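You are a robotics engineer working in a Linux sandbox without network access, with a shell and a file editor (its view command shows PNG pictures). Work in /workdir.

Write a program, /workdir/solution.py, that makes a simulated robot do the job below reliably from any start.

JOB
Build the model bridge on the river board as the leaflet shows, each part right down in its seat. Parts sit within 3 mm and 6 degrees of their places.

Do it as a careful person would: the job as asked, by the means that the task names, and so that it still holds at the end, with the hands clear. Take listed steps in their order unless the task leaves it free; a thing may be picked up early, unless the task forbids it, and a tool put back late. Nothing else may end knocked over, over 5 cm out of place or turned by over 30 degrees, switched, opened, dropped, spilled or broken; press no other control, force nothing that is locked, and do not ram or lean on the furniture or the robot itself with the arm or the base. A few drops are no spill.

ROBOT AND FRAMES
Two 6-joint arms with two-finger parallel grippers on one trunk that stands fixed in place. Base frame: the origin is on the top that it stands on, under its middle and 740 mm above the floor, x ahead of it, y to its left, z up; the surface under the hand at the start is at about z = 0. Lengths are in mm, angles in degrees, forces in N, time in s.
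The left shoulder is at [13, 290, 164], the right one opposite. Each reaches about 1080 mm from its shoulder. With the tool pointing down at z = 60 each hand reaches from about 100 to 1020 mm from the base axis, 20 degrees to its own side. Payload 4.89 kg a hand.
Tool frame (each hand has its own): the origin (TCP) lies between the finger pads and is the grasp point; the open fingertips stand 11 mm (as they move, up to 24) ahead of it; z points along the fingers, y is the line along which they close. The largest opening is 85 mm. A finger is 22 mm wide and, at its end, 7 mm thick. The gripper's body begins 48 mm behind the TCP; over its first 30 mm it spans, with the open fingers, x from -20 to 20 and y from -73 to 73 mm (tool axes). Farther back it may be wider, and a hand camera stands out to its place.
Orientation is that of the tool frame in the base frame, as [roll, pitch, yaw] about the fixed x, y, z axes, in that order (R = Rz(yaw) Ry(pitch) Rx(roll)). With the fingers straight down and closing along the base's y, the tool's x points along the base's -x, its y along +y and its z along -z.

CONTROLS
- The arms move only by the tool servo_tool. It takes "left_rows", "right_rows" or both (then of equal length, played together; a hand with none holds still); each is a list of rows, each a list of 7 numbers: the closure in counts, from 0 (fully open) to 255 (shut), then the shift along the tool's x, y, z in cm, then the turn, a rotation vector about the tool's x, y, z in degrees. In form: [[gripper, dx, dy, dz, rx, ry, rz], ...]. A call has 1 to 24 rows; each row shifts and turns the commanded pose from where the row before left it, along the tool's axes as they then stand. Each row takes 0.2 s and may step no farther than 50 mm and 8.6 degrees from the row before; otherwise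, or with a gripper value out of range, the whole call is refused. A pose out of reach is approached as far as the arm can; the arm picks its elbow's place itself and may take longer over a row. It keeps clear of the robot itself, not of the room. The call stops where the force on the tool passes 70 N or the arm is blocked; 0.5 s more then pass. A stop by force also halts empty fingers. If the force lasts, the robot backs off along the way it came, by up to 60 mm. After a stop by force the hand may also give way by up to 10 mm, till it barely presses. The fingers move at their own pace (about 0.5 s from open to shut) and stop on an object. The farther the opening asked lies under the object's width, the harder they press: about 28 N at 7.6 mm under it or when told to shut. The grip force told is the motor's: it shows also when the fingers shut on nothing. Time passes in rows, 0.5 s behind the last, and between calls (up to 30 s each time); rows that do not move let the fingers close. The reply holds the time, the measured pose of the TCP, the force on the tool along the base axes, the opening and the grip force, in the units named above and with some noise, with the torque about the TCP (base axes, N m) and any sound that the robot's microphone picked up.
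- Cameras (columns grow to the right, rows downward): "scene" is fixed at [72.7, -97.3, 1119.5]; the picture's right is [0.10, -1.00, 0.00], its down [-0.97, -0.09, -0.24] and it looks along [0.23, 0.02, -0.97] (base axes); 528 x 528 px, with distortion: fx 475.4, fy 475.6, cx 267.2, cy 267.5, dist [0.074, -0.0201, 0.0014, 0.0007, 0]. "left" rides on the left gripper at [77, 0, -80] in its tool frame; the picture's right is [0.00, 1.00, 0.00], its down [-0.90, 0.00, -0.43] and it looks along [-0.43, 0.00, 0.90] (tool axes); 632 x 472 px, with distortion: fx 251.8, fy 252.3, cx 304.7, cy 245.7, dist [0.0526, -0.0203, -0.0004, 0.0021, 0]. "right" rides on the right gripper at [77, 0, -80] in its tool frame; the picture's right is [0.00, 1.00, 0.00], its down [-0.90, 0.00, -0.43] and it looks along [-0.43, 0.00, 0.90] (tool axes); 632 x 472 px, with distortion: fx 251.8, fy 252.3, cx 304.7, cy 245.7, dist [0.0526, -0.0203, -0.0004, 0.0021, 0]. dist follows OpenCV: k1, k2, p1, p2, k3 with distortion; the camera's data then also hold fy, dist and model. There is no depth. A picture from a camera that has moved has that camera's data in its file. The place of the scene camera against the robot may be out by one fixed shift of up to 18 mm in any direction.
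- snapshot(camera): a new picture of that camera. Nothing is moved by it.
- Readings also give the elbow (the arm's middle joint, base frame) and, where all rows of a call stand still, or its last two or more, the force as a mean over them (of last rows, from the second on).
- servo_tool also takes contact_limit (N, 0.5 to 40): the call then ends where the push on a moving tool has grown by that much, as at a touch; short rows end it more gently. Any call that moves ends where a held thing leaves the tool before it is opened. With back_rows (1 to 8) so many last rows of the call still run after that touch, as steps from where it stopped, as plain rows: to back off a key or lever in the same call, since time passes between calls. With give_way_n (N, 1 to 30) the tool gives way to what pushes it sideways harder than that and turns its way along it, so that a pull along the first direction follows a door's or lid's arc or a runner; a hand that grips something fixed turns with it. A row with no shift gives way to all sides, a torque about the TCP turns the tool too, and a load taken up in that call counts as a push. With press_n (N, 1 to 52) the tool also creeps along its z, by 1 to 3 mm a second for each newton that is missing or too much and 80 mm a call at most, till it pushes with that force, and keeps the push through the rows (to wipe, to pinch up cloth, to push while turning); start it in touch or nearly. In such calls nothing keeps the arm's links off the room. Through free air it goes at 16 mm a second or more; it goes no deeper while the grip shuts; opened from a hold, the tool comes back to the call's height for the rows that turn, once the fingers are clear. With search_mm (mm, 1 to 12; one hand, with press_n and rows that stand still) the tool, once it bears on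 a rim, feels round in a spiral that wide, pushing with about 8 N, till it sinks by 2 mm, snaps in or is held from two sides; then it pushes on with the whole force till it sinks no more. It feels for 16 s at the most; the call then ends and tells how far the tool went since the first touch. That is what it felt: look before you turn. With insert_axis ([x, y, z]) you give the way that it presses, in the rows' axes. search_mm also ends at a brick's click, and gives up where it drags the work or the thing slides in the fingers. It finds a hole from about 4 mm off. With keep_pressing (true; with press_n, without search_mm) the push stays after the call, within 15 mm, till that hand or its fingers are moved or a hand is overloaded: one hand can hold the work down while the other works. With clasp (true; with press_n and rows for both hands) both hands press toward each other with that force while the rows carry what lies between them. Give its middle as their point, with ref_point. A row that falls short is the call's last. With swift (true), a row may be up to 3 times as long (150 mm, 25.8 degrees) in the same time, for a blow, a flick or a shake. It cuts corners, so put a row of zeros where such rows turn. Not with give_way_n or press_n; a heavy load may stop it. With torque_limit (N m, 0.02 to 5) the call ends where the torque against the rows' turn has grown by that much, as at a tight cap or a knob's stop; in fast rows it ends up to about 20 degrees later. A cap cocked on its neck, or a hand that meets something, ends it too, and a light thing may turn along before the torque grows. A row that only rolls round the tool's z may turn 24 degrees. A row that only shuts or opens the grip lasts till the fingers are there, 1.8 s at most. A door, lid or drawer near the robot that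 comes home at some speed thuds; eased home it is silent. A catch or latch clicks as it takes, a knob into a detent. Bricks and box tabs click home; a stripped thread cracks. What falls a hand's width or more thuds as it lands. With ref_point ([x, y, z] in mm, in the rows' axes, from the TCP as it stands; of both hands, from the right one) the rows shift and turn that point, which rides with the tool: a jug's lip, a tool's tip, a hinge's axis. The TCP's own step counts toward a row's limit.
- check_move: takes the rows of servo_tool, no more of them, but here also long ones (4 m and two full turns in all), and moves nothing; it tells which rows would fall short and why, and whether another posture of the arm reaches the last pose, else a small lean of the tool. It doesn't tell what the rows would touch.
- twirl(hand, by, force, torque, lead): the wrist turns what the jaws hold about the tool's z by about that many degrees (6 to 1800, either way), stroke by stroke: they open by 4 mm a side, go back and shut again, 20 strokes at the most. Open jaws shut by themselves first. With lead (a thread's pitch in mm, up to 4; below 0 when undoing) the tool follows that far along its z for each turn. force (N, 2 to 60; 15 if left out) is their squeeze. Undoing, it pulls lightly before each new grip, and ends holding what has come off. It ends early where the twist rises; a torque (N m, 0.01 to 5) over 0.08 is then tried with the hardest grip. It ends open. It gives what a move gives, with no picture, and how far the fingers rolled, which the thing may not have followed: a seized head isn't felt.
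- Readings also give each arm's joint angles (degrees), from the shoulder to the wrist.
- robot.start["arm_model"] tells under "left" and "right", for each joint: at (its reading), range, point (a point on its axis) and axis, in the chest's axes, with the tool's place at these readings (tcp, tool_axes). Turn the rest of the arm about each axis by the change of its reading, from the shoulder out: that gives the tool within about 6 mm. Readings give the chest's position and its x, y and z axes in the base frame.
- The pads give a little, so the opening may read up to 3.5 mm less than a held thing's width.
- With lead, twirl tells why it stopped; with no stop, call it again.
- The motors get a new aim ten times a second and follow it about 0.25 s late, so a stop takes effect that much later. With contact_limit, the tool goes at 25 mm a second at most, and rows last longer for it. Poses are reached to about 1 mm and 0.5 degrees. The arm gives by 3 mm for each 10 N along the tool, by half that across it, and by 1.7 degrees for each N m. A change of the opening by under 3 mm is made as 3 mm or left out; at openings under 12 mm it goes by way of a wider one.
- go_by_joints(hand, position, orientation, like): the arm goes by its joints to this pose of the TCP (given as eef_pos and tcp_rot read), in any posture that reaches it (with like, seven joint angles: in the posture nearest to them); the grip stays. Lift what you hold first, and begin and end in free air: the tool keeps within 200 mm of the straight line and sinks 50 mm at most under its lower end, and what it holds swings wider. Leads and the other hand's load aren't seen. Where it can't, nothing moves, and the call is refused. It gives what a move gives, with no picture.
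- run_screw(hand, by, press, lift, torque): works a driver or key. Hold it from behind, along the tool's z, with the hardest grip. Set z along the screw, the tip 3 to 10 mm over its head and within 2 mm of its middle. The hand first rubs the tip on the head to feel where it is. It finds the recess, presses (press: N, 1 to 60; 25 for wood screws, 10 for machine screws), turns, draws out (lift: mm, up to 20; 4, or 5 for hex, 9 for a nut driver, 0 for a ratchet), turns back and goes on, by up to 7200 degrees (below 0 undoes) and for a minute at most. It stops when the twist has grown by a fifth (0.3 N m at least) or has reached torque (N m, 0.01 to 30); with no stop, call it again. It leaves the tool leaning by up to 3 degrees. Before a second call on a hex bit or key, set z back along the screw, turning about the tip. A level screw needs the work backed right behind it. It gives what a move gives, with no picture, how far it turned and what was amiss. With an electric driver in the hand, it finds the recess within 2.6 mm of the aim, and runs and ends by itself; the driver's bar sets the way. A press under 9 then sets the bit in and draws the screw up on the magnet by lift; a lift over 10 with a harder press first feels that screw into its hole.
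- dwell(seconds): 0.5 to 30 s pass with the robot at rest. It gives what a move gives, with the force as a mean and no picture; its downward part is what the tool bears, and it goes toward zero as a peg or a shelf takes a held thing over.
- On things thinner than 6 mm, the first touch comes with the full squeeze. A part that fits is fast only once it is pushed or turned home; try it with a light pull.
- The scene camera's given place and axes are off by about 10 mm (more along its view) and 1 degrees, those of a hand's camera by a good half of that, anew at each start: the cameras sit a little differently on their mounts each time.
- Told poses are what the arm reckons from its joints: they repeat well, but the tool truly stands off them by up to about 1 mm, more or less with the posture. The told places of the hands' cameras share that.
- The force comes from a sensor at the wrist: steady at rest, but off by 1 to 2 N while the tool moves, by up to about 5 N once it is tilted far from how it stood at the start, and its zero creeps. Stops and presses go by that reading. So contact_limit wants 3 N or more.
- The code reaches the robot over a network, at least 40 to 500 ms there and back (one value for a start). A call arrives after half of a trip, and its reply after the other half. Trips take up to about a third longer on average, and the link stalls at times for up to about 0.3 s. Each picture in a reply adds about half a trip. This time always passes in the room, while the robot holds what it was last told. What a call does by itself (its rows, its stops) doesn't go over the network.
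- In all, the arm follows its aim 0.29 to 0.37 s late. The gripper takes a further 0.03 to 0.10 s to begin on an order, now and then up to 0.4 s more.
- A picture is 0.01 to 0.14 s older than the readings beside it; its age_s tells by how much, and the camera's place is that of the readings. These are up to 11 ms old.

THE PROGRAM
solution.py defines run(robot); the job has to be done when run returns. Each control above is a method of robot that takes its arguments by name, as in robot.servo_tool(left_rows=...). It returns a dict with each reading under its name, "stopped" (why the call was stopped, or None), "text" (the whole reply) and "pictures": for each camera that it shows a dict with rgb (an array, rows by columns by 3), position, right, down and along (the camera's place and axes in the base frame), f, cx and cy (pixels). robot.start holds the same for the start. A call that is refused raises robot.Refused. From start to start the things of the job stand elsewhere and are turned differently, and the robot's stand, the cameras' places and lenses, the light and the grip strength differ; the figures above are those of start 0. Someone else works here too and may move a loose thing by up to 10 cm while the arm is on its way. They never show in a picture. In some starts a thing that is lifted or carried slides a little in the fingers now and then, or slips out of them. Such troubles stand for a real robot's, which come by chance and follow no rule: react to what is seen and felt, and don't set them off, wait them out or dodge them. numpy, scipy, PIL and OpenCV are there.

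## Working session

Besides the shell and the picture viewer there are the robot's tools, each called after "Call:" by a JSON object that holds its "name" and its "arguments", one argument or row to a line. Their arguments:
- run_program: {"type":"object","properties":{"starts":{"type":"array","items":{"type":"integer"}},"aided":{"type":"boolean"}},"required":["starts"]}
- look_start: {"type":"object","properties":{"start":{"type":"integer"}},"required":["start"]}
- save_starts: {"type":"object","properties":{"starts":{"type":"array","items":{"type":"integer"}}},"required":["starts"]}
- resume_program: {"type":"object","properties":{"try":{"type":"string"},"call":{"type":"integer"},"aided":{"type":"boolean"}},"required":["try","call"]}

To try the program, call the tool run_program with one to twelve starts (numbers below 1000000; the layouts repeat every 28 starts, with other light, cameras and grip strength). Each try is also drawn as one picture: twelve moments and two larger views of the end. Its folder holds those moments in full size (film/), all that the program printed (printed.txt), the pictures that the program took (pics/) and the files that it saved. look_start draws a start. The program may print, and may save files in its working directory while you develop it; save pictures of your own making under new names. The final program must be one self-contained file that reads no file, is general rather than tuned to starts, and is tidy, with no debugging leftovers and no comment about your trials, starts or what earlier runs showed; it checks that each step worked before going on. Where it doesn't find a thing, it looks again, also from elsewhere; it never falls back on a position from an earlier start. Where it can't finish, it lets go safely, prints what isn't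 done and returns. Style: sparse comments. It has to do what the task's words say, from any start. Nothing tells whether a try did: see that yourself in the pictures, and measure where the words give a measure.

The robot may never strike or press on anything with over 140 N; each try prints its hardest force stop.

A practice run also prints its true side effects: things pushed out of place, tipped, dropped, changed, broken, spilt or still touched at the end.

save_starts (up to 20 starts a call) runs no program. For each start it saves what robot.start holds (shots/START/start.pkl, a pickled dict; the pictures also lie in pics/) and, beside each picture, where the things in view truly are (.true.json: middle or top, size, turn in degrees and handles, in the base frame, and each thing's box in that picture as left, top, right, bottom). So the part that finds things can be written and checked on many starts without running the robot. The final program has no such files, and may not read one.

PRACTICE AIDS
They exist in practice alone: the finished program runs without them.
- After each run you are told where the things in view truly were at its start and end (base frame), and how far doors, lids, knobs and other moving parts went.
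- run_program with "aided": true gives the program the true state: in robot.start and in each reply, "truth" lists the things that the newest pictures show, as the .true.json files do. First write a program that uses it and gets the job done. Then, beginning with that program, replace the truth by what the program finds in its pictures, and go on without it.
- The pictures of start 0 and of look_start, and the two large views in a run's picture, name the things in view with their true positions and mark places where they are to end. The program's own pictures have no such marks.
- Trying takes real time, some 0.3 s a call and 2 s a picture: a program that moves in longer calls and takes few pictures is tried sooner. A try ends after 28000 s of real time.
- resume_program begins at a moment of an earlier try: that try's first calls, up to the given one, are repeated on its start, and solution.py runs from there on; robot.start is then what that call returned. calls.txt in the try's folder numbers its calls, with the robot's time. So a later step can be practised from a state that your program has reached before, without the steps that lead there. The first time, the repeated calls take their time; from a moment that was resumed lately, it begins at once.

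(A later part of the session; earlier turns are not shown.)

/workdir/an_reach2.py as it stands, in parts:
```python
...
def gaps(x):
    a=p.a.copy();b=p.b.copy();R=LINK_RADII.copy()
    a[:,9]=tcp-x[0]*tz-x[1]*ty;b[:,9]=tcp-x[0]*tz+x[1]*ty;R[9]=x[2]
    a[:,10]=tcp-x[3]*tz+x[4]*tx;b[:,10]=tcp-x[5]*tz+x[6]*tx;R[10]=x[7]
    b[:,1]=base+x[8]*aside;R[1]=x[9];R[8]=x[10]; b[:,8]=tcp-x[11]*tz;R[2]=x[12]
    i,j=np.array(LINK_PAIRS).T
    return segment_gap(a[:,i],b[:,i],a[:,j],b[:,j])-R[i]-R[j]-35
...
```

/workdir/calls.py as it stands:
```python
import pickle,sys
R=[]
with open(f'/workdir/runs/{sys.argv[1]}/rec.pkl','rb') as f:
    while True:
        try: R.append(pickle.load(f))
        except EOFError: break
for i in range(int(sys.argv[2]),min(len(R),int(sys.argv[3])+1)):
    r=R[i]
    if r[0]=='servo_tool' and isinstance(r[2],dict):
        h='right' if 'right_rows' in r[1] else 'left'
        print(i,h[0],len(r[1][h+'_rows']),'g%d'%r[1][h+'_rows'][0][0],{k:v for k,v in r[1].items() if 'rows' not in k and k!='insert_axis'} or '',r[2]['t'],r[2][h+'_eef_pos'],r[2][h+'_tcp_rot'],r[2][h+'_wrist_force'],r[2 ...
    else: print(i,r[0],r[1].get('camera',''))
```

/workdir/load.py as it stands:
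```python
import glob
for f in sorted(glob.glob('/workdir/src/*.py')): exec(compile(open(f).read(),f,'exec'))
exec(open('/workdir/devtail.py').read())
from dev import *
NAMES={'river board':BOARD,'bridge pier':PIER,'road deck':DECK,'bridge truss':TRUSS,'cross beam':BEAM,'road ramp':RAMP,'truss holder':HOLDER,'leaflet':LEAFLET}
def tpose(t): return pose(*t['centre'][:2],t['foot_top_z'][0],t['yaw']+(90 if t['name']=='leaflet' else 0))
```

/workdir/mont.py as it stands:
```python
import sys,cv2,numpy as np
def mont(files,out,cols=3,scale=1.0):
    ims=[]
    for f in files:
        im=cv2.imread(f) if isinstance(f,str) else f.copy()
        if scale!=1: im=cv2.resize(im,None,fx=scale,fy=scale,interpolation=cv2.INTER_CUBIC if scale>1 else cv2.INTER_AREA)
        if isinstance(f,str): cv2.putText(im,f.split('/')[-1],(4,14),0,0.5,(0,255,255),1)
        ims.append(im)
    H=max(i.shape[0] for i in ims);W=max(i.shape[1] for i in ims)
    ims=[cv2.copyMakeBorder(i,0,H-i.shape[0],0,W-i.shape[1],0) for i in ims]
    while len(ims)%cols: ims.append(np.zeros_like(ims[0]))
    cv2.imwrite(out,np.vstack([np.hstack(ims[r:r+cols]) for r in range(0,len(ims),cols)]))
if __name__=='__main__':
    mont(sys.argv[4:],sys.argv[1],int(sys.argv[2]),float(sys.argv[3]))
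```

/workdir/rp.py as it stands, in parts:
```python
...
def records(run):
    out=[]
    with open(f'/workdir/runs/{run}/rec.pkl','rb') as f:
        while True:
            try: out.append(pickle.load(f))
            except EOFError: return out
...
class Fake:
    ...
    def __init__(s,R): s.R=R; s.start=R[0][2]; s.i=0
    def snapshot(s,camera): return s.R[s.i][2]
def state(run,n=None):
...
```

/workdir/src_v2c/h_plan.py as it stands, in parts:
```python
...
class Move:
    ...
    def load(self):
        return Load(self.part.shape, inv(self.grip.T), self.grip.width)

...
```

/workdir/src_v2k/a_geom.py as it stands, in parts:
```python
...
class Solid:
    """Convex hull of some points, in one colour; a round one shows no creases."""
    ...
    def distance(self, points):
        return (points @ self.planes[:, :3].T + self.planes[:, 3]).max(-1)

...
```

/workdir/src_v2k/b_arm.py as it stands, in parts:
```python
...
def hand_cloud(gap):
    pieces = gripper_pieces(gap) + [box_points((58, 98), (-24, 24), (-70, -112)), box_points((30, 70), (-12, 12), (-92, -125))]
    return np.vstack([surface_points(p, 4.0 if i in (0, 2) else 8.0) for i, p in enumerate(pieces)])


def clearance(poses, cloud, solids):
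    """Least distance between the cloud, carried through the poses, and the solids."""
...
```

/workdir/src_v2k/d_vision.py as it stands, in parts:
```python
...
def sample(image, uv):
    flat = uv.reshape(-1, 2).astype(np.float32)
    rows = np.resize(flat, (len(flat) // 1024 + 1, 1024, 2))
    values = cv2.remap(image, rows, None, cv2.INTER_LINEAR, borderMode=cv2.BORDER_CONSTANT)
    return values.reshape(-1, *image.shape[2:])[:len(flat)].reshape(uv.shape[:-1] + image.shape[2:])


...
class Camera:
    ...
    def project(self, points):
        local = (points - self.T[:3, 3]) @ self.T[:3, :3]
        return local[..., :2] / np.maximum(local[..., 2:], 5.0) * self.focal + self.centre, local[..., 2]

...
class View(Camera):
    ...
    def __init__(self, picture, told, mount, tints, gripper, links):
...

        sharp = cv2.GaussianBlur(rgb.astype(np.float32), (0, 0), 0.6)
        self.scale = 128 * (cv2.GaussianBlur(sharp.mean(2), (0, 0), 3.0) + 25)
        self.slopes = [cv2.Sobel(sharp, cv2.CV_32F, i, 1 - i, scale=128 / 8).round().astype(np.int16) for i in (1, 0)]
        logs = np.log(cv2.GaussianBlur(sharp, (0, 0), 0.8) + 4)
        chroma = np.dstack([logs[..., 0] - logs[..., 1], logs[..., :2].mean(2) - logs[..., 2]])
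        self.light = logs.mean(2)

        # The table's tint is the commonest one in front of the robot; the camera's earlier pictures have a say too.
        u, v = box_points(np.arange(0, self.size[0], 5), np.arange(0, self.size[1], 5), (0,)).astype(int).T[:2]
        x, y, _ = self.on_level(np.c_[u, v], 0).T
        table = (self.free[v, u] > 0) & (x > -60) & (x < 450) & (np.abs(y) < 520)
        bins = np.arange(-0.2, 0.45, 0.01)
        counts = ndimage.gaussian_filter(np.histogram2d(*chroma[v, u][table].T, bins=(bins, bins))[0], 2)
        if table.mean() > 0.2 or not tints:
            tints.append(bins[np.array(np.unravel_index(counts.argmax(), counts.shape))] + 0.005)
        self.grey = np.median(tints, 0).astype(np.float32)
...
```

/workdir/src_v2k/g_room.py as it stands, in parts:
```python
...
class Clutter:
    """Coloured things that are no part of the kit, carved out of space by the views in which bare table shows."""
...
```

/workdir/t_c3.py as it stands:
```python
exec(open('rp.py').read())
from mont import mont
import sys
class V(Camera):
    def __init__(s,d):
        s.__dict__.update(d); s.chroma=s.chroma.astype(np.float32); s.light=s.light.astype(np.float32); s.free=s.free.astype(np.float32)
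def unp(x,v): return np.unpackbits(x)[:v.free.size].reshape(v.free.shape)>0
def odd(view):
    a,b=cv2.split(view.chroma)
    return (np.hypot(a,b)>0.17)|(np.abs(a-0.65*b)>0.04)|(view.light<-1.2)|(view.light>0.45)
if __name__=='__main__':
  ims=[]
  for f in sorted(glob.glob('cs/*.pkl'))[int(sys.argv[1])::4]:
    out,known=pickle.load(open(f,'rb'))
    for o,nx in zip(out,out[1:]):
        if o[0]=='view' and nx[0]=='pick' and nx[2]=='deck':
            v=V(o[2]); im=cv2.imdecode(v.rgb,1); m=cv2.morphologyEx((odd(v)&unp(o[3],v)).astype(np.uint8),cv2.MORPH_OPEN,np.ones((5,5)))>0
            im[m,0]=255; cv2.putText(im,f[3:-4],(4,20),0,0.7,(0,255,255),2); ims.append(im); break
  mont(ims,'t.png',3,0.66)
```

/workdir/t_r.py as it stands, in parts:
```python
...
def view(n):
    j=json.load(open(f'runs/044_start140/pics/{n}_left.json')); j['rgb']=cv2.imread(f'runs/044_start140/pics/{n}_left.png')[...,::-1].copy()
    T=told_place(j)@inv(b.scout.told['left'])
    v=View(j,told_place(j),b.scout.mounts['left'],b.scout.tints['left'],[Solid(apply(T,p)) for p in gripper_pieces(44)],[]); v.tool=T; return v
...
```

View /workdir/t.png

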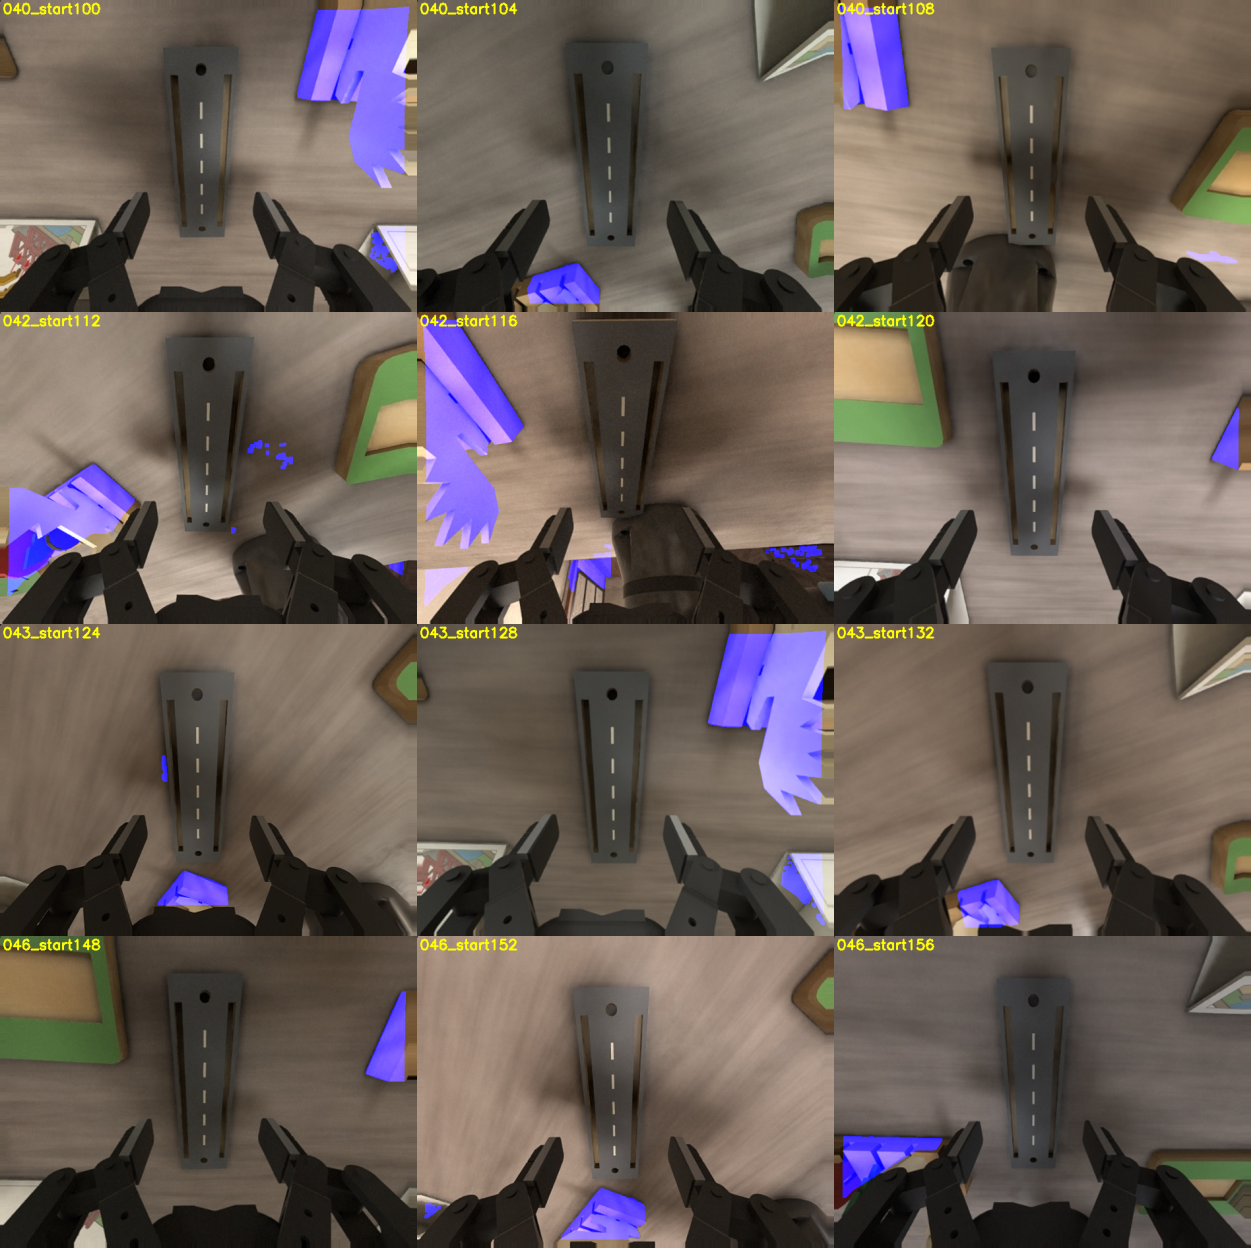

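```bash
cd /workdir && export OMP_NUM_THREADS=1 OPENBLAS_NUM_THREADS=1 && cat > t_c4.py <<'E'
exec(open('t_c3.py').read().split("if __name__")[0])
class New(Clutter):
    unknown=True
    def __init__(self):
        super().__init__(); self.coloured=np.zeros_like(self.tinted)
    def carve(self, view, unexplained, screened, parts):
        for body in parts:
            self.tinted |= body.distance(self.voxels[:, :, 0]) < 30
        uv, depth = view.project(self.voxels)
        seen = (depth > 50) & (depth < 600) & (sample(view.free * ~screened, uv) > 0.99)
        def hits(mask):
            mask = cv2.morphologyEx((mask & unexplained).astype(np.uint8), cv2.MORPH_OPEN, np.ones((5, 5)))
            return sample(cv2.dilate(mask, np.ones((9, 9))), uv) > 0
        a, b = cv2.split(view.chroma)
        vivid, dark = np.hypot(a, b) > 0.17, view.light < -1.2
        self.coloured |= (seen & hits(vivid & ~dark))[..., 0]
        h=hits(vivid | dark | (np.abs(a - 0.65 * b) > 0.04) | (view.light > 0.45))
        self.empty |= seen & ~h; self.suspect|=seen&h
        footing = ndimage.binary_opening(self.coloured & ~self.empty[..., 0] & ~self.tinted, np.ones((2, 2)))
        filled = ~self.empty & ndimage.binary_dilation(footing, iterations=5)[..., None]
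        if not self.unknown: filled&=self.suspect
        self.gaps = ndimage.distance_transform_edt(~filled, self.STEP) - 8 if filled.any() else self.gaps * 0 + 99
def top(c,known):
    g=c.gaps; h=((g<0)*c.voxels[...,2]).max(2); im=cv2.applyColorMap(np.clip(h*2.2+40*(h>0),0,255).astype(np.uint8),cv2.COLORMAP_JET); im[h==0]=(60,60,60)
    im=cv2.resize(im,None,fx=2,fy=2,interpolation=cv2.INTER_NEAREST)
    for s in known:
        p=((s[:,:2]-[0,-960])/6+1)[:,::-1].round().astype(np.int32); cv2.polylines(im,[cv2.convexHull(p)],True,(255,255,255),1)
    return im[::-1,::-1].copy()
if __name__=='__main__':
  ims=[]
  for f in sorted(glob.glob('cs/*.pkl'))[int(sys.argv[1])::2]:
    out,known=pickle.load(open(f,'rb')); C=[Clutter(),New(),New()]; C[1].unknown=False; line=''
    for o in out:
        if o[0]=='plan': before=[c.gaps.copy() for c in C]
        if o[0]=='view':
            v=V(o[2])
            for c in C: c.carve(v,unp(o[3],v),unp(o[4],v),[Solid(p) for p in o[5]])
        if o[0]=='pick':
            cl=[clearance(o[5],hand_cloud(o[4]),[c]) for c in C]; pl=[]
            for c,g in zip(C,before): now,c.gaps=c.gaps,g; pl.append(clearance(o[5],hand_cloud(o[4]),[c])); c.gaps=now
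            if min(cl+pl)<12: line+=f' | {o[2]} y{o[5][1,3]:.0f} '+' '.join(f'{p:.0f}>{x:.0f}' for p,x in zip(pl,cl))
    print(f[3:-4],f'L{int(f[12:-4])%28}',line,flush=True)
    im=top(C[2],known); cv2.putText(im,f[12:-4],(2,12),0,0.4,(0,255,255),1); ims.append(cv2.copyMakeBorder(im,1,1,1,1,0))
  mont(ims,f'm{sys.argv[1]}.png',4)
E
(python t_c4.py 0 > a.txt 2>&1 &); python t_c4.py 1 > b.txt 2>&1; sleep 6; cat a.txt b.txt | sort -t L -k2 -n; python -c "
import cv2,numpy as np; cv2.imwrite('t.png',np.vstack([cv2.imread('m0.png'),cv2.imread('m1.png')]))"
```

```text
042_start112 L0 
042_start113 L1 
042_start114 L2 
042_start115 L3  | ramp y-455 40>-8 40>-8 40>-8
042_start116 L4  | deck y449 -1>1 -1>1 -1>1 | deck y450 -8>-5 -8>-7 -8>-7
042_start117 L5 
042_start118 L6  | deck y402 10>20 10>20 10>20
042_start119 L7  | deck y433 35>11 35>11 -8>9
042_start120 L8 
046_start148 L8 
042_start121 L9  | deck y454 5>-8 5>-8 -8>-8 | deck y458 -6>-7 -6>-8 -8>-8
046_start149 L9  | deck y457 -8>-8 -8>-8 -8>-8
042_start122 L10 
046_start150 L10  | deck y344 23>30 23>30 7>7
042_start123 L11  | deck y362 10>13 10>13 5>5
046_start151 L11  | deck y364 5>6 5>6 5>6
043_start124 L12 
046_start152 L12 
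043_start125 L13 
046_start153 L13 
043_start126 L14 
046_start154 L14 
043_start127 L15  | ramp y-417 26>40 26>34 -1>15
046_start155 L15  | deck y415 20>20 20>20 7>13 | ramp y-416 40>-8 40>-8 29>-8 | ramp y-299 40>40 40>40 10>40
040_start100 L16  | deck y494 32>6 32>6 -8>6
043_start128 L16  | deck y494 40>17 40>17 -8>10
046_start156 L16  | deck y495 40>5 40>5 -3>-3 | deck y465 30>8 30>8 -2>-2
040_start101 L17 
043_start129 L17  | deck y436 12>12 11>11 11>11
046_start157 L17  | ramp y-417 10>16 10>16 10>16
040_start102 L18 
043_start130 L18  | pier y486 15>-1 15>-1 -8>-7
046_start158 L18  | pier y486 25>-2 25>-8 -8>-8
040_start103 L19  | deck y449 -0>2 -0>-0 -0>-0
043_start131 L19  | deck y449 23>5 23>5 -8>-6
046_start159 L19  | deck y449 4>4 4>4 4>4 | deck y449 -8>-7 -8>-7 -8>-7 | ramp y-423 7>13 7>13 7>13
040_start104 L20 
043_start132 L20 
040_start105 L21  | beam y-422 12>40 12>40 12>40
043_start133 L21 
040_start106 L22  | deck y469 40>1 40>1 40>-8 | ramp y-371 28>30 28>26 -8>11
043_start134 L22  | deck y484 8>8 8>8 -7>8 | ramp y-371 40>12 40>12 40>7
040_start107 L23 
043_start135 L23 
040_start108 L24 
040_start109 L25 
040_start110 L26  | ramp y-843 12>40 4>40 4>40
040_start111 L27  | ramp y-473 -8>-8 -8>-8 -8>-8
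```

View /workdir/t.png

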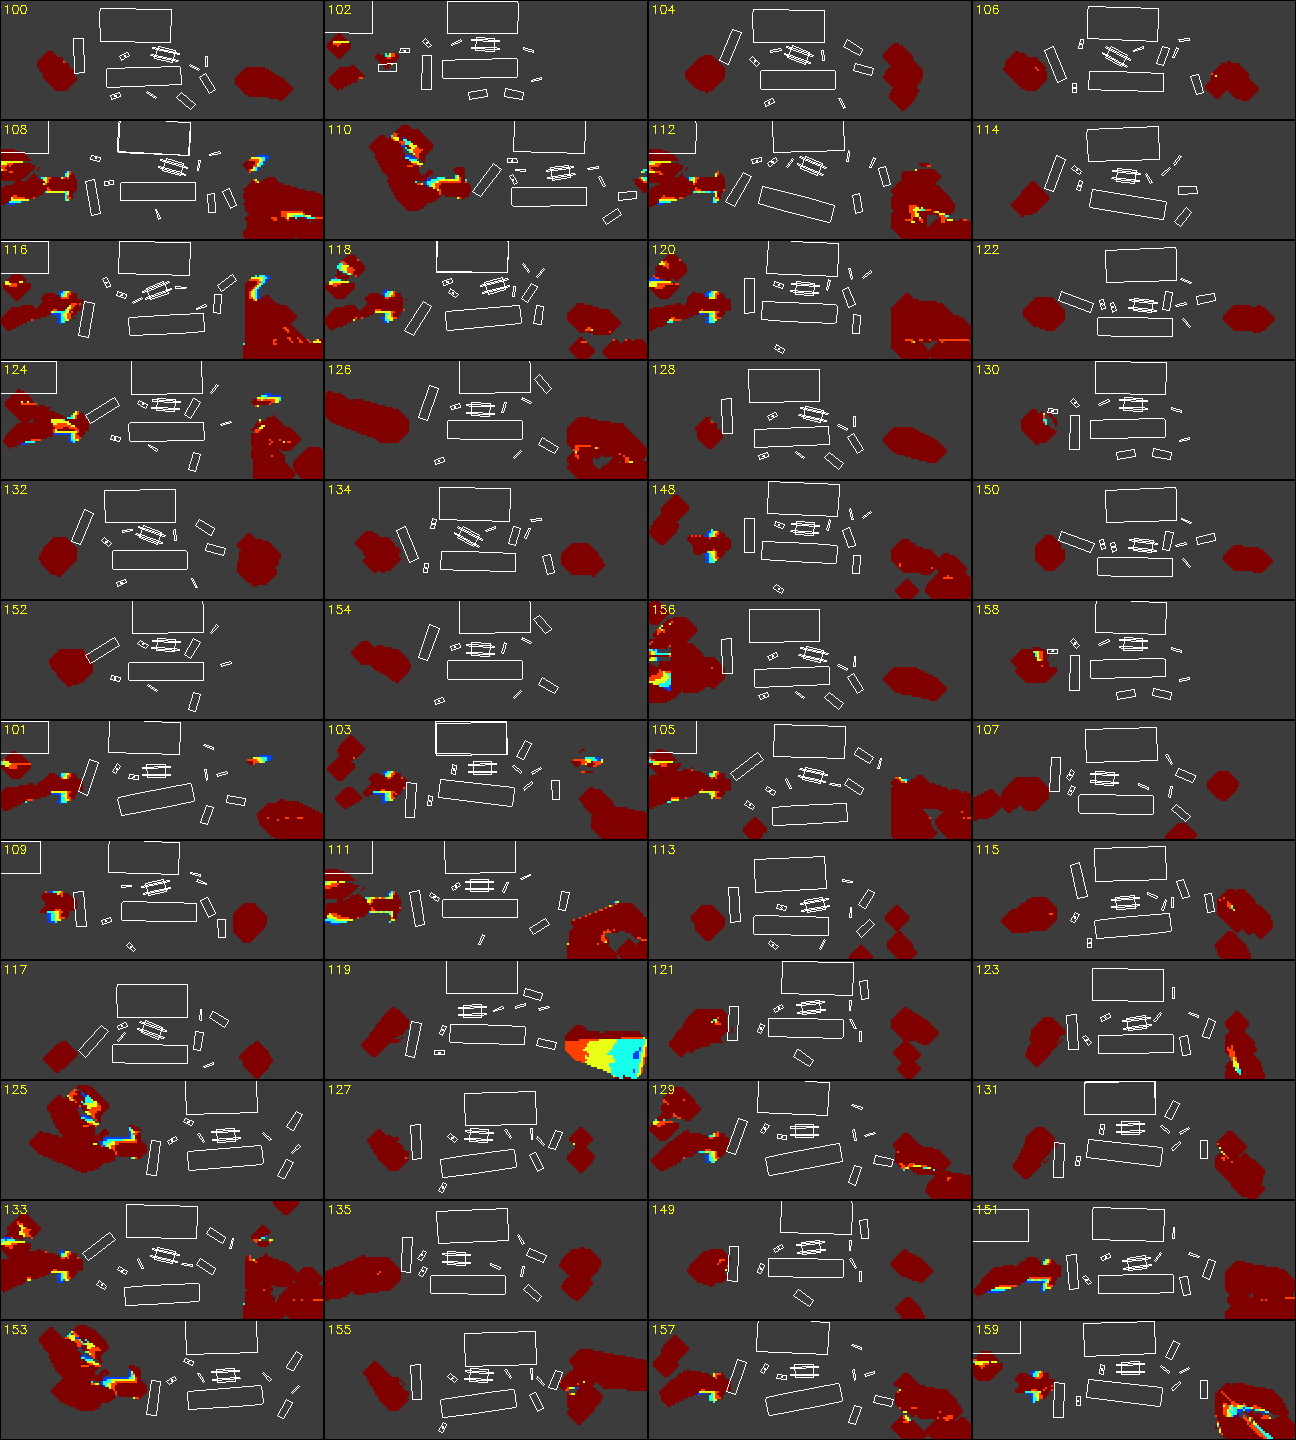

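```bash
cd /workdir && for r in 159 156; do echo == $r; grep -n "deck\|SETBACK\|laid\|took" runs/046_start$r/trace.txt | cut -c1-170 | sed -n 1,48p; done; grep -n "def link_clearance" -A12 src/b_arm.py; grep -n "def clearance" -A14 src/*.py
```

```text
== 159
21:#30 found deck [223.8 446.9] 178.34 0.48 0.71 0.89
30:#43 took False 24.00 [0.7 0.4 -0.2 -0.2 -0.0 0.3] [0.1 -0.4 1.3]
47:#73 took False 24.00 [-0.8 0.6 0.5 -0.3 0.3 0.2] [-0.1 0.4 0.4]
60:#86   chart deck right 5.79 True True 13
61:#86 move deck right 5.79 [223.8 446.8 22.3] 178.34 0.24 78 to [268.6 54.5 48.1] True
62:#90 confirm deck 0.81 0.78 0.82 286 [-0.7 -2.0 -0.4 0.3 0.2 -0.2]
63:#95 took False 58.00 [-0.3 -0.0 -0.6 -0.3 -0.0 -0.0] [0.1 0.5 0.8]
64:#96 SETBACK no way was found to carry the deck 155.50 None
66:#102 laid deck [276.9 449.3 0.6 -0.3 -0.2 178.1] 0.18
77:#113   chart deck left 8.70 True True 39
78:#113 move deck left 8.70 [278.4 449.3 23.1] 178.10 10.00 78 to [267.8 54.2 48.0] True
79:#118 confirm deck 0.84 0.86 0.88 297 [0.5 0.3 0.8 0.0 -0.0 0.1]
80:#123 took False 58.00 [-0.2 0.2 0.6 -0.1 -0.0 -0.2] [-0.5 -0.4 1.4]
82:#128 SETBACK the deck slipped out of the left hand 256.90 [218.8 65.5 126.9]
94:#146 examined deck [171.6 80.3 14.0] 4 0.85 0.76 4.00 [164.5 62.9 0.1 -0.0 0.0 84.2]
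95:#146   chart deck left 3.87 True True 38
96:#146 move deck left 3.87 [164.5 62.9 21.5] 264.22 0.04 68 to [268.3 54.3 48.0] True
97:#150 confirm deck 0.89 0.83 1.00 330 [0.1 -0.3 0.5 -0.1 -0.1 -0.0]
98:#155 took False 58.00 [-0.1 0.5 -0.3 -0.2 0.0 0.1] [-0.5 0.1 0.9]
108:#168 SEATED deck 330 0.87 [0.0 -0.2 0.1 -0.5 -0.1 0.1] 0.87 [0.0 -0.2 0.1 -0.7 -0.1 0.1] 317.40
109:#168   rise deck 0.46 -0.32
115:#176 took False 6.00 [0.2 0.0 -0.4 0.1 -0.1 -0.1] [-0.8 -0.1 0.6]
134:#198 took False 6.00 [-0.7 -0.2 0.4 -0.1 0.3 -0.1] [-0.4 0.1 1.1]
162:#234 took False 10.00 [0.5 0.2 0.5 0.3 0.2 -0.3] [0.0 0.6 0.5]
178:#254 took False 10.00 [0.4 -0.9 0.5 0.4 0.1 0.0] [0.1 0.7 0.2]
196:#275 took False 10.00 [0.3 0.1 -0.6 -0.1 0.2 -0.2] [0.3 0.5 0.5]
216:#299 took False 44.00 [0.3 0.6 -0.4 -0.1 0.2 -0.2] [0.2 0.5 0.3]
232:#324 took False 44.00 [-0.8 -0.2 0.2 0.2 -0.2 -0.1] [-0.9 0.9 0.1]
== 156
15:#30 found deck [368.9 494.2] -178.02 0.63 0.67 0.95
27:#39 took False 24.10 [-0.6 0.1 -0.4 0.2 0.2 0.2] [-0.1 0.5 0.1]
41:#62 took False 24.10 [-0.8 1.3 -1.0 0.0 0.1 -0.3] [0.1 0.2 0.7]
54:#75   chart deck left 1.68 True True 38
55:#75 move deck left 1.68 [369.0 494.1 20.9] 181.98 0.33 78 to [243.3 106.4 48.1] True
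56:#83 confirm deck 0.82 0.79 1.00 330 [-1.6 -0.0 1.0 0.3 0.2 -0.1]
57:#85 took True 78.70 [0.6 0.7 5.3 -0.1 0.2 0.3] [-0.4 1.6 2.4]
58:#87 SETBACK the deck was not gripped 154.70 [370.5 494.3 7.5]
61:#112 examined deck [279.3 634.8 14.0] 4 0.29 0.67 3.71 [272.3 683.5 27.6 -127.0 126.4 2.0]
66:#133 examined deck [382.6 966.0 14.0] 4 0.48 0.52 3.31 [374.9 1026.2 24.5 -126.9 -127.4 -0.3]
67:#133   take deck left 32.26 [-0.0 0.7 -0.7] [-1.0 0.0 0.0]
68:#133   chart deck left 45.13 True True 39
69:#133 move deck left 45.13 [375.0 1011.4 32.2] 270.25 45.28 78 to [360.0 400.0 103.0] False
70:#137 SETBACK the deck is no longer where it was 240.20 [374.9 1026.3 17.5]
72:#150 examined deck [371.7 980.7 14.0] 4 0.14 0.49 3.86 [356.6 1014.4 95.4 -34.6 -114.4 37.1]
73:#159 examined deck [265.8 1161.4 14.0] 4 0.36 0.70 3.91 [272.7 1213.4 26.1 -126.8 -127.2 -1.2]
74:#171 examined deck [269.8 752.6 14.0] 4 0.41 0.73 3.03 [256.9 667.6 25.8 -126.9 126.7 -0.3]
75:#171 examined deck [206.2 1362.2 14.0] 1 0.51 0.58 0.66 [327.0 1181.7 123.7 -129.8 32.1 -94.8]
76:#171   take deck left 50.16 [-0.0 0.4 -0.9] [1.0 0.0 0.0]
77:#171   chart deck left 58.77 True True 39
78:#171 move deck left 58.77 [358.0 1140.1 197.0] 172.90 26.63 78 to [120.0 200.0 103.0] False
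79:#176 SETBACK the deck is no longer where it was 313.80 [333.7 1181.7 121.5]
81:#188 examined deck [264.5 1187.1 14.0] 4 0.11 0.16 4.00 [277.2 1180.4 10.8 -5.9 4.4 89.4]
82:#197 examined deck [373.6 1013.7 14.0] 4 0.10 0.51 3.66 [338.6 1063.7 59.2 -61.7 -106.1 89.6]
84:#213 examined deck [279.8 1114.9 14.0] 4 0.35 0.67 2.99 [274.0 1212.9 24.0 -126.7 -126.5 2.8]
85:#222 examined deck [246.8 691.1 14.0] 4 0.32 0.68 3.67 [255.1 668.6 21.9 -127.2 -126.8 -5.4]
87:#234 examined deck [381.7 966.0 14.0] 4 0.49 0.53 3.21 [374.9 1026.0 24.7 126.8 127.3 1.5]
88:#234   take deck left 34.22 [0.0 -0.7 -0.7] [1.0 0.0 0.0]
89:#234   chart deck left 47.09 True True 39
90:#234 move deck left 47.09 [374.8 1030.1 33.3] 89.34 44.56 78 to [360.0 400.0 103.0] False
91:#238 confirm deck 0.48 0.60 0.73 476 [0.1 -0.0 -0.9 0.2 -0.2 0.0]
92:#243 took False 59.90 [-0.5 0.6 1.1 0.0 0.7 0.1] [0.1 3.1 5.0]
94:#245 SETBACK the deck slipped out of the left hand 441.40 [375.2 1025.4 41.0]
96:#257 examined deck [372.8 979.4 14.0] 4 0.31 0.29 3.84 [359.0 985.8 103.1 -0.3 -90.0 0.1]
97:#266 examined deck [266.9 1166.5 14.0] 4 0.34 0.71 4.00 [273.6 1212.6 19.3 125.2 125.7 -3.3]
98:#278 examined deck [268.0 753.3 14.0] 4 0.37 0.75 2.90 [273.2 667.5 25.9 -127.0 126.8 0.0]
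99:#278 examined deck [209.2 1363.7 14.0] 1 0.30 0.43 0.35 [302.1 1275.1 46.2 77.9 -64.4 -74.5]
101:#290 examined deck [267.0 648.0 14.0] 4 0.30 0.67 3.90 [273.6 683.7 27.8 -124.9 -124.7 7.1]
102:#290 examined deck [240.1 462.1 14.0] 1 0.36 0.42 0.49 [322.1 507.7 43.7 21.1 6.3 -162.7]
110:#323 examined deck [250.1 609.4 14.0] 4 0.43 0.72 3.10 [256.6 683.2 26.4 126.2 125.8 4.5]
113:#333 SETBACK no way was found to bring a deck to its seat 589.60 None
117:#348 examined deck [307.1 428.8 14.0] 4 0.72 0.71 3.99 [327.8 466.0 -0.4 0.2 0.1 -178.5]
118:#348   chart deck left 1.94 True True 39
119:#348 move deck left 1.94 [327.7 466.0 21.1] 181.52 0.12 78 to [243.3 106.4 48.1] True
120:#353 confirm deck 0.83 0.78 1.00 330 [0.0 0.5 0.9 0.0 -0.1 -0.0]
121:#358 took False 58.00 [-0.2 -0.1 0.4 0.2 0.1 0.1] [-1.2 0.4 0.2]
132:#375 SEATED deck 330 0.89 [0.0 -0.1 0.0 -0.2 0.0 -0.2] 0.89 [0.0 -0.1 0.0 -0.3 0.0 -0.2] 662.10
133:#375   rise deck 0.16 -0.13
130:def link_clearance(posture, solids):
131-    """For each pose, the distance of the links from the solids; shoulder and hand are surer of their places than the rest."""
132-    t = np.linspace(0, 1, 9)[:, None, None, None]
133-    points = posture.a[:, 1:9] * (1 - t) + posture.b[:, 1:9] * t
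134-    radii = np.broadcast_to(LINK_RADII[1:9] - [10, 0, 0, 0, 0, 0, 0, 10], points.shape[:3])
135-    gaps, low = np.full(radii.shape, 40.0), points[..., 2] - radii - 40
136-    for solid in solids:
137-        near = low < solid.points[:, 2].max()
138-        gaps[near] = np.minimum(gaps[near], solid.distance(points[near]) - radii[near])
139-    return gaps.min((0, 2))
140-
141-
142-def between(A, B, step=30.0, turn=8.0):
src/b_arm.py:118:def clearance(poses, cloud, solids):
src/b_arm.py-119-    """Least distance between the cloud, carried through the poses, and the solids."""
src/b_arm.py-120-    poses = np.asarray(poses).reshape(-1, 4, 4)
src/b_arm.py-121-    points = (cloud @ poses[:, :3, :3].transpose(0, 2, 1) + poses[:, None, :3, 3])
src/b_arm.py-122-    low, high, least = points.min(1), points.max(1), 40.0
src/b_arm.py-123-    for solid in solids:
src/b_arm.py-124-        near = ((low < solid.points.max(0) + least) & (high > solid.points.min(0) - least)).all(1)
src/b_arm.py-125-        if near.any():
src/b_arm.py-126-            least = min(least, solid.distance(points[near].reshape(-1, 3)).min())
src/b_arm.py-127-    return least
src/b_arm.py-128-
src/b_arm.py-129-
src/b_arm.py-130-def link_clearance(posture, solids):
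src/b_arm.py-131-    """For each pose, the distance of the links from the solids; shoulder and hand are surer of their places than the rest."""
src/b_arm.py-132-    t = np.linspace(0, 1, 9)[:, None, None, None]
```

```bash
cd /workdir && export OMP_NUM_THREADS=1 OPENBLAS_NUM_THREADS=1 && python calls.py 046_start156 80 114 | cut -c1-150; sed -n 56,66p runs/046_start156/trace.txt | cut -c1-160; cat > t_c5.py <<'E'
exec(open('rp.py').read())
from mont import mont
R=records('046_start156'); ims=[]
for i in [k for k in range(80,114) if R[k][0]=='snapshot']+[238]:
    im=R[i][2]['pictures'][R[i][1]['camera']]['rgb'][...,::-1].copy(); cv2.putText(im,str(i),(4,24),0,0.9,(0,255,255),2); ims.append(im)
mont(ims,'t.png',3,0.68)
E
python t_c5.py
```

```text
80 check_move 
81 l 24 g21  141.6 [312.0, 239.2, 221.9] [-179.7, -0.1, -109.0] [-0.5, 0.3, 0.0] 78.7  
82 l 19 g21  146.3 [367.6, 494.6, 80.1] [-179.7, 0.1, 2.3] [0.0, 0.8, 0.4] 78.7  
83 snapshot left
84 l 1 g21  147.9 [369.4, 495.0, 74.1] [-179.7, 0.1, 2.3] [-0.3, 0.8, 0.3] 78.7  
85 l 11 g21 {'contact_limit': 8} 151.0 [369.8, 494.9, 27.3] [-179.9, 0.1, 2.2] [-0.4, 1.6, 2.4] 78.7 stopped in row 10 (l 
86 l 2 g0  152.5 [369.8, 494.8, 27.3] [-179.8, 0.1, 2.2] [0.3, 0.9, 0.3] 85.1  
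87 l 7 g0  154.7 [369.8, 494.7, 87.4] [-179.8, 0.1, 2.2] [-0.1, 0.6, -0.7] 85.1  
88 check_move 
89 l 24 g0  160.6 [386.8, 498.0, 254.7] [179.6, -0.1, -158.5] [-0.3, 0.8, -0.2] 85.1  
90 l 3 g0  162.0 [387.8, 498.0, 260.5] [179.6, -0.1, -166.1] [-0.1, 1.2, 0.1] 85.1  
91 snapshot left
92 check_move 
93 l 5 g0  164.5 [441.4, 471.6, 180.3] [179.9, -0.2, -172.2] [-0.1, 0.5, 0.0] 85.1  
94 snapshot left
95 check_move 
96 l 11 g0  168.1 [417.4, 497.3, 180.5] [-179.9, 0.0, -102.3] [0.2, 0.2, 0.2] 85.1  
97 snapshot left
98 check_move 
99 l 20 g0  173.4 [425.2, 439.7, 180.7] [-179.9, -0.2, 117.7] [0.1, 1.5, -0.7] 85.1  
100 snapshot left
101 check_move 
102 l 21 g0  185.9 [373.0, 511.2, 260.3] [179.8, -0.1, -96.5] [0.2, 0.9, -0.6] 85.1  
103 snapshot left
104 check_move 
105 l 7 g0  188.7 [302.0, 656.9, 180.1] [179.8, 0.1, -135.8] [0.0, 0.2, 0.3] 85.1  
106 snapshot left
107 check_move 
108 l 11 g0  192.3 [266.8, 662.9, 180.6] [179.7, 0.3, -65.6] [-0.1, 0.5, -0.2] 85.1  
109 snapshot left
110 check_move 
111 l 20 g0  197.6 [307.1, 621.8, 180.7] [-179.9, 0.0, 154.4] [-0.4, 1.4, -0.7] 85.1  
112 snapshot left
113 check_move 
114 l 9 g0  205.4 [389.6, 390.0, 325.7] [179.9, 0.2, 120.0] [-0.4, 1.5, -0.1] 85.1  
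#83 confirm deck 0.82 0.79 1.00 330 [-1.6 -0.0 1.0 0.3 0.2 -0.1]
#85 took True 78.70 [0.6 0.7 5.3 -0.1 0.2 0.3] [-0.4 1.6 2.4]
#87 SETBACK the deck was not gripped 154.70 [370.5 494.3 7.5]
#87 CHECKPOINT
#91 found ramp [313.5 465.9] 2.42 0.54 0.55 1.00
#112 examined deck [279.3 634.8 14.0] 4 0.29 0.67 3.71 [272.3 683.5 27.6 -127.0 126.4 2.0]
#114 lookout left [390.0 390.0 325.0] 300.00
#117 lookout left [390.0 260.0 325.0] 300.00
#120 lookout left [390.0 130.0 325.0] 300.00
#123 lookout left [390.0 780.0 325.0] 300.00
#133 examined deck [382.6 966.0 14.0] 4 0.48 0.52 3.31 [374.9 1026.2 24.5 -126.9 -127.4 -0.3]
```

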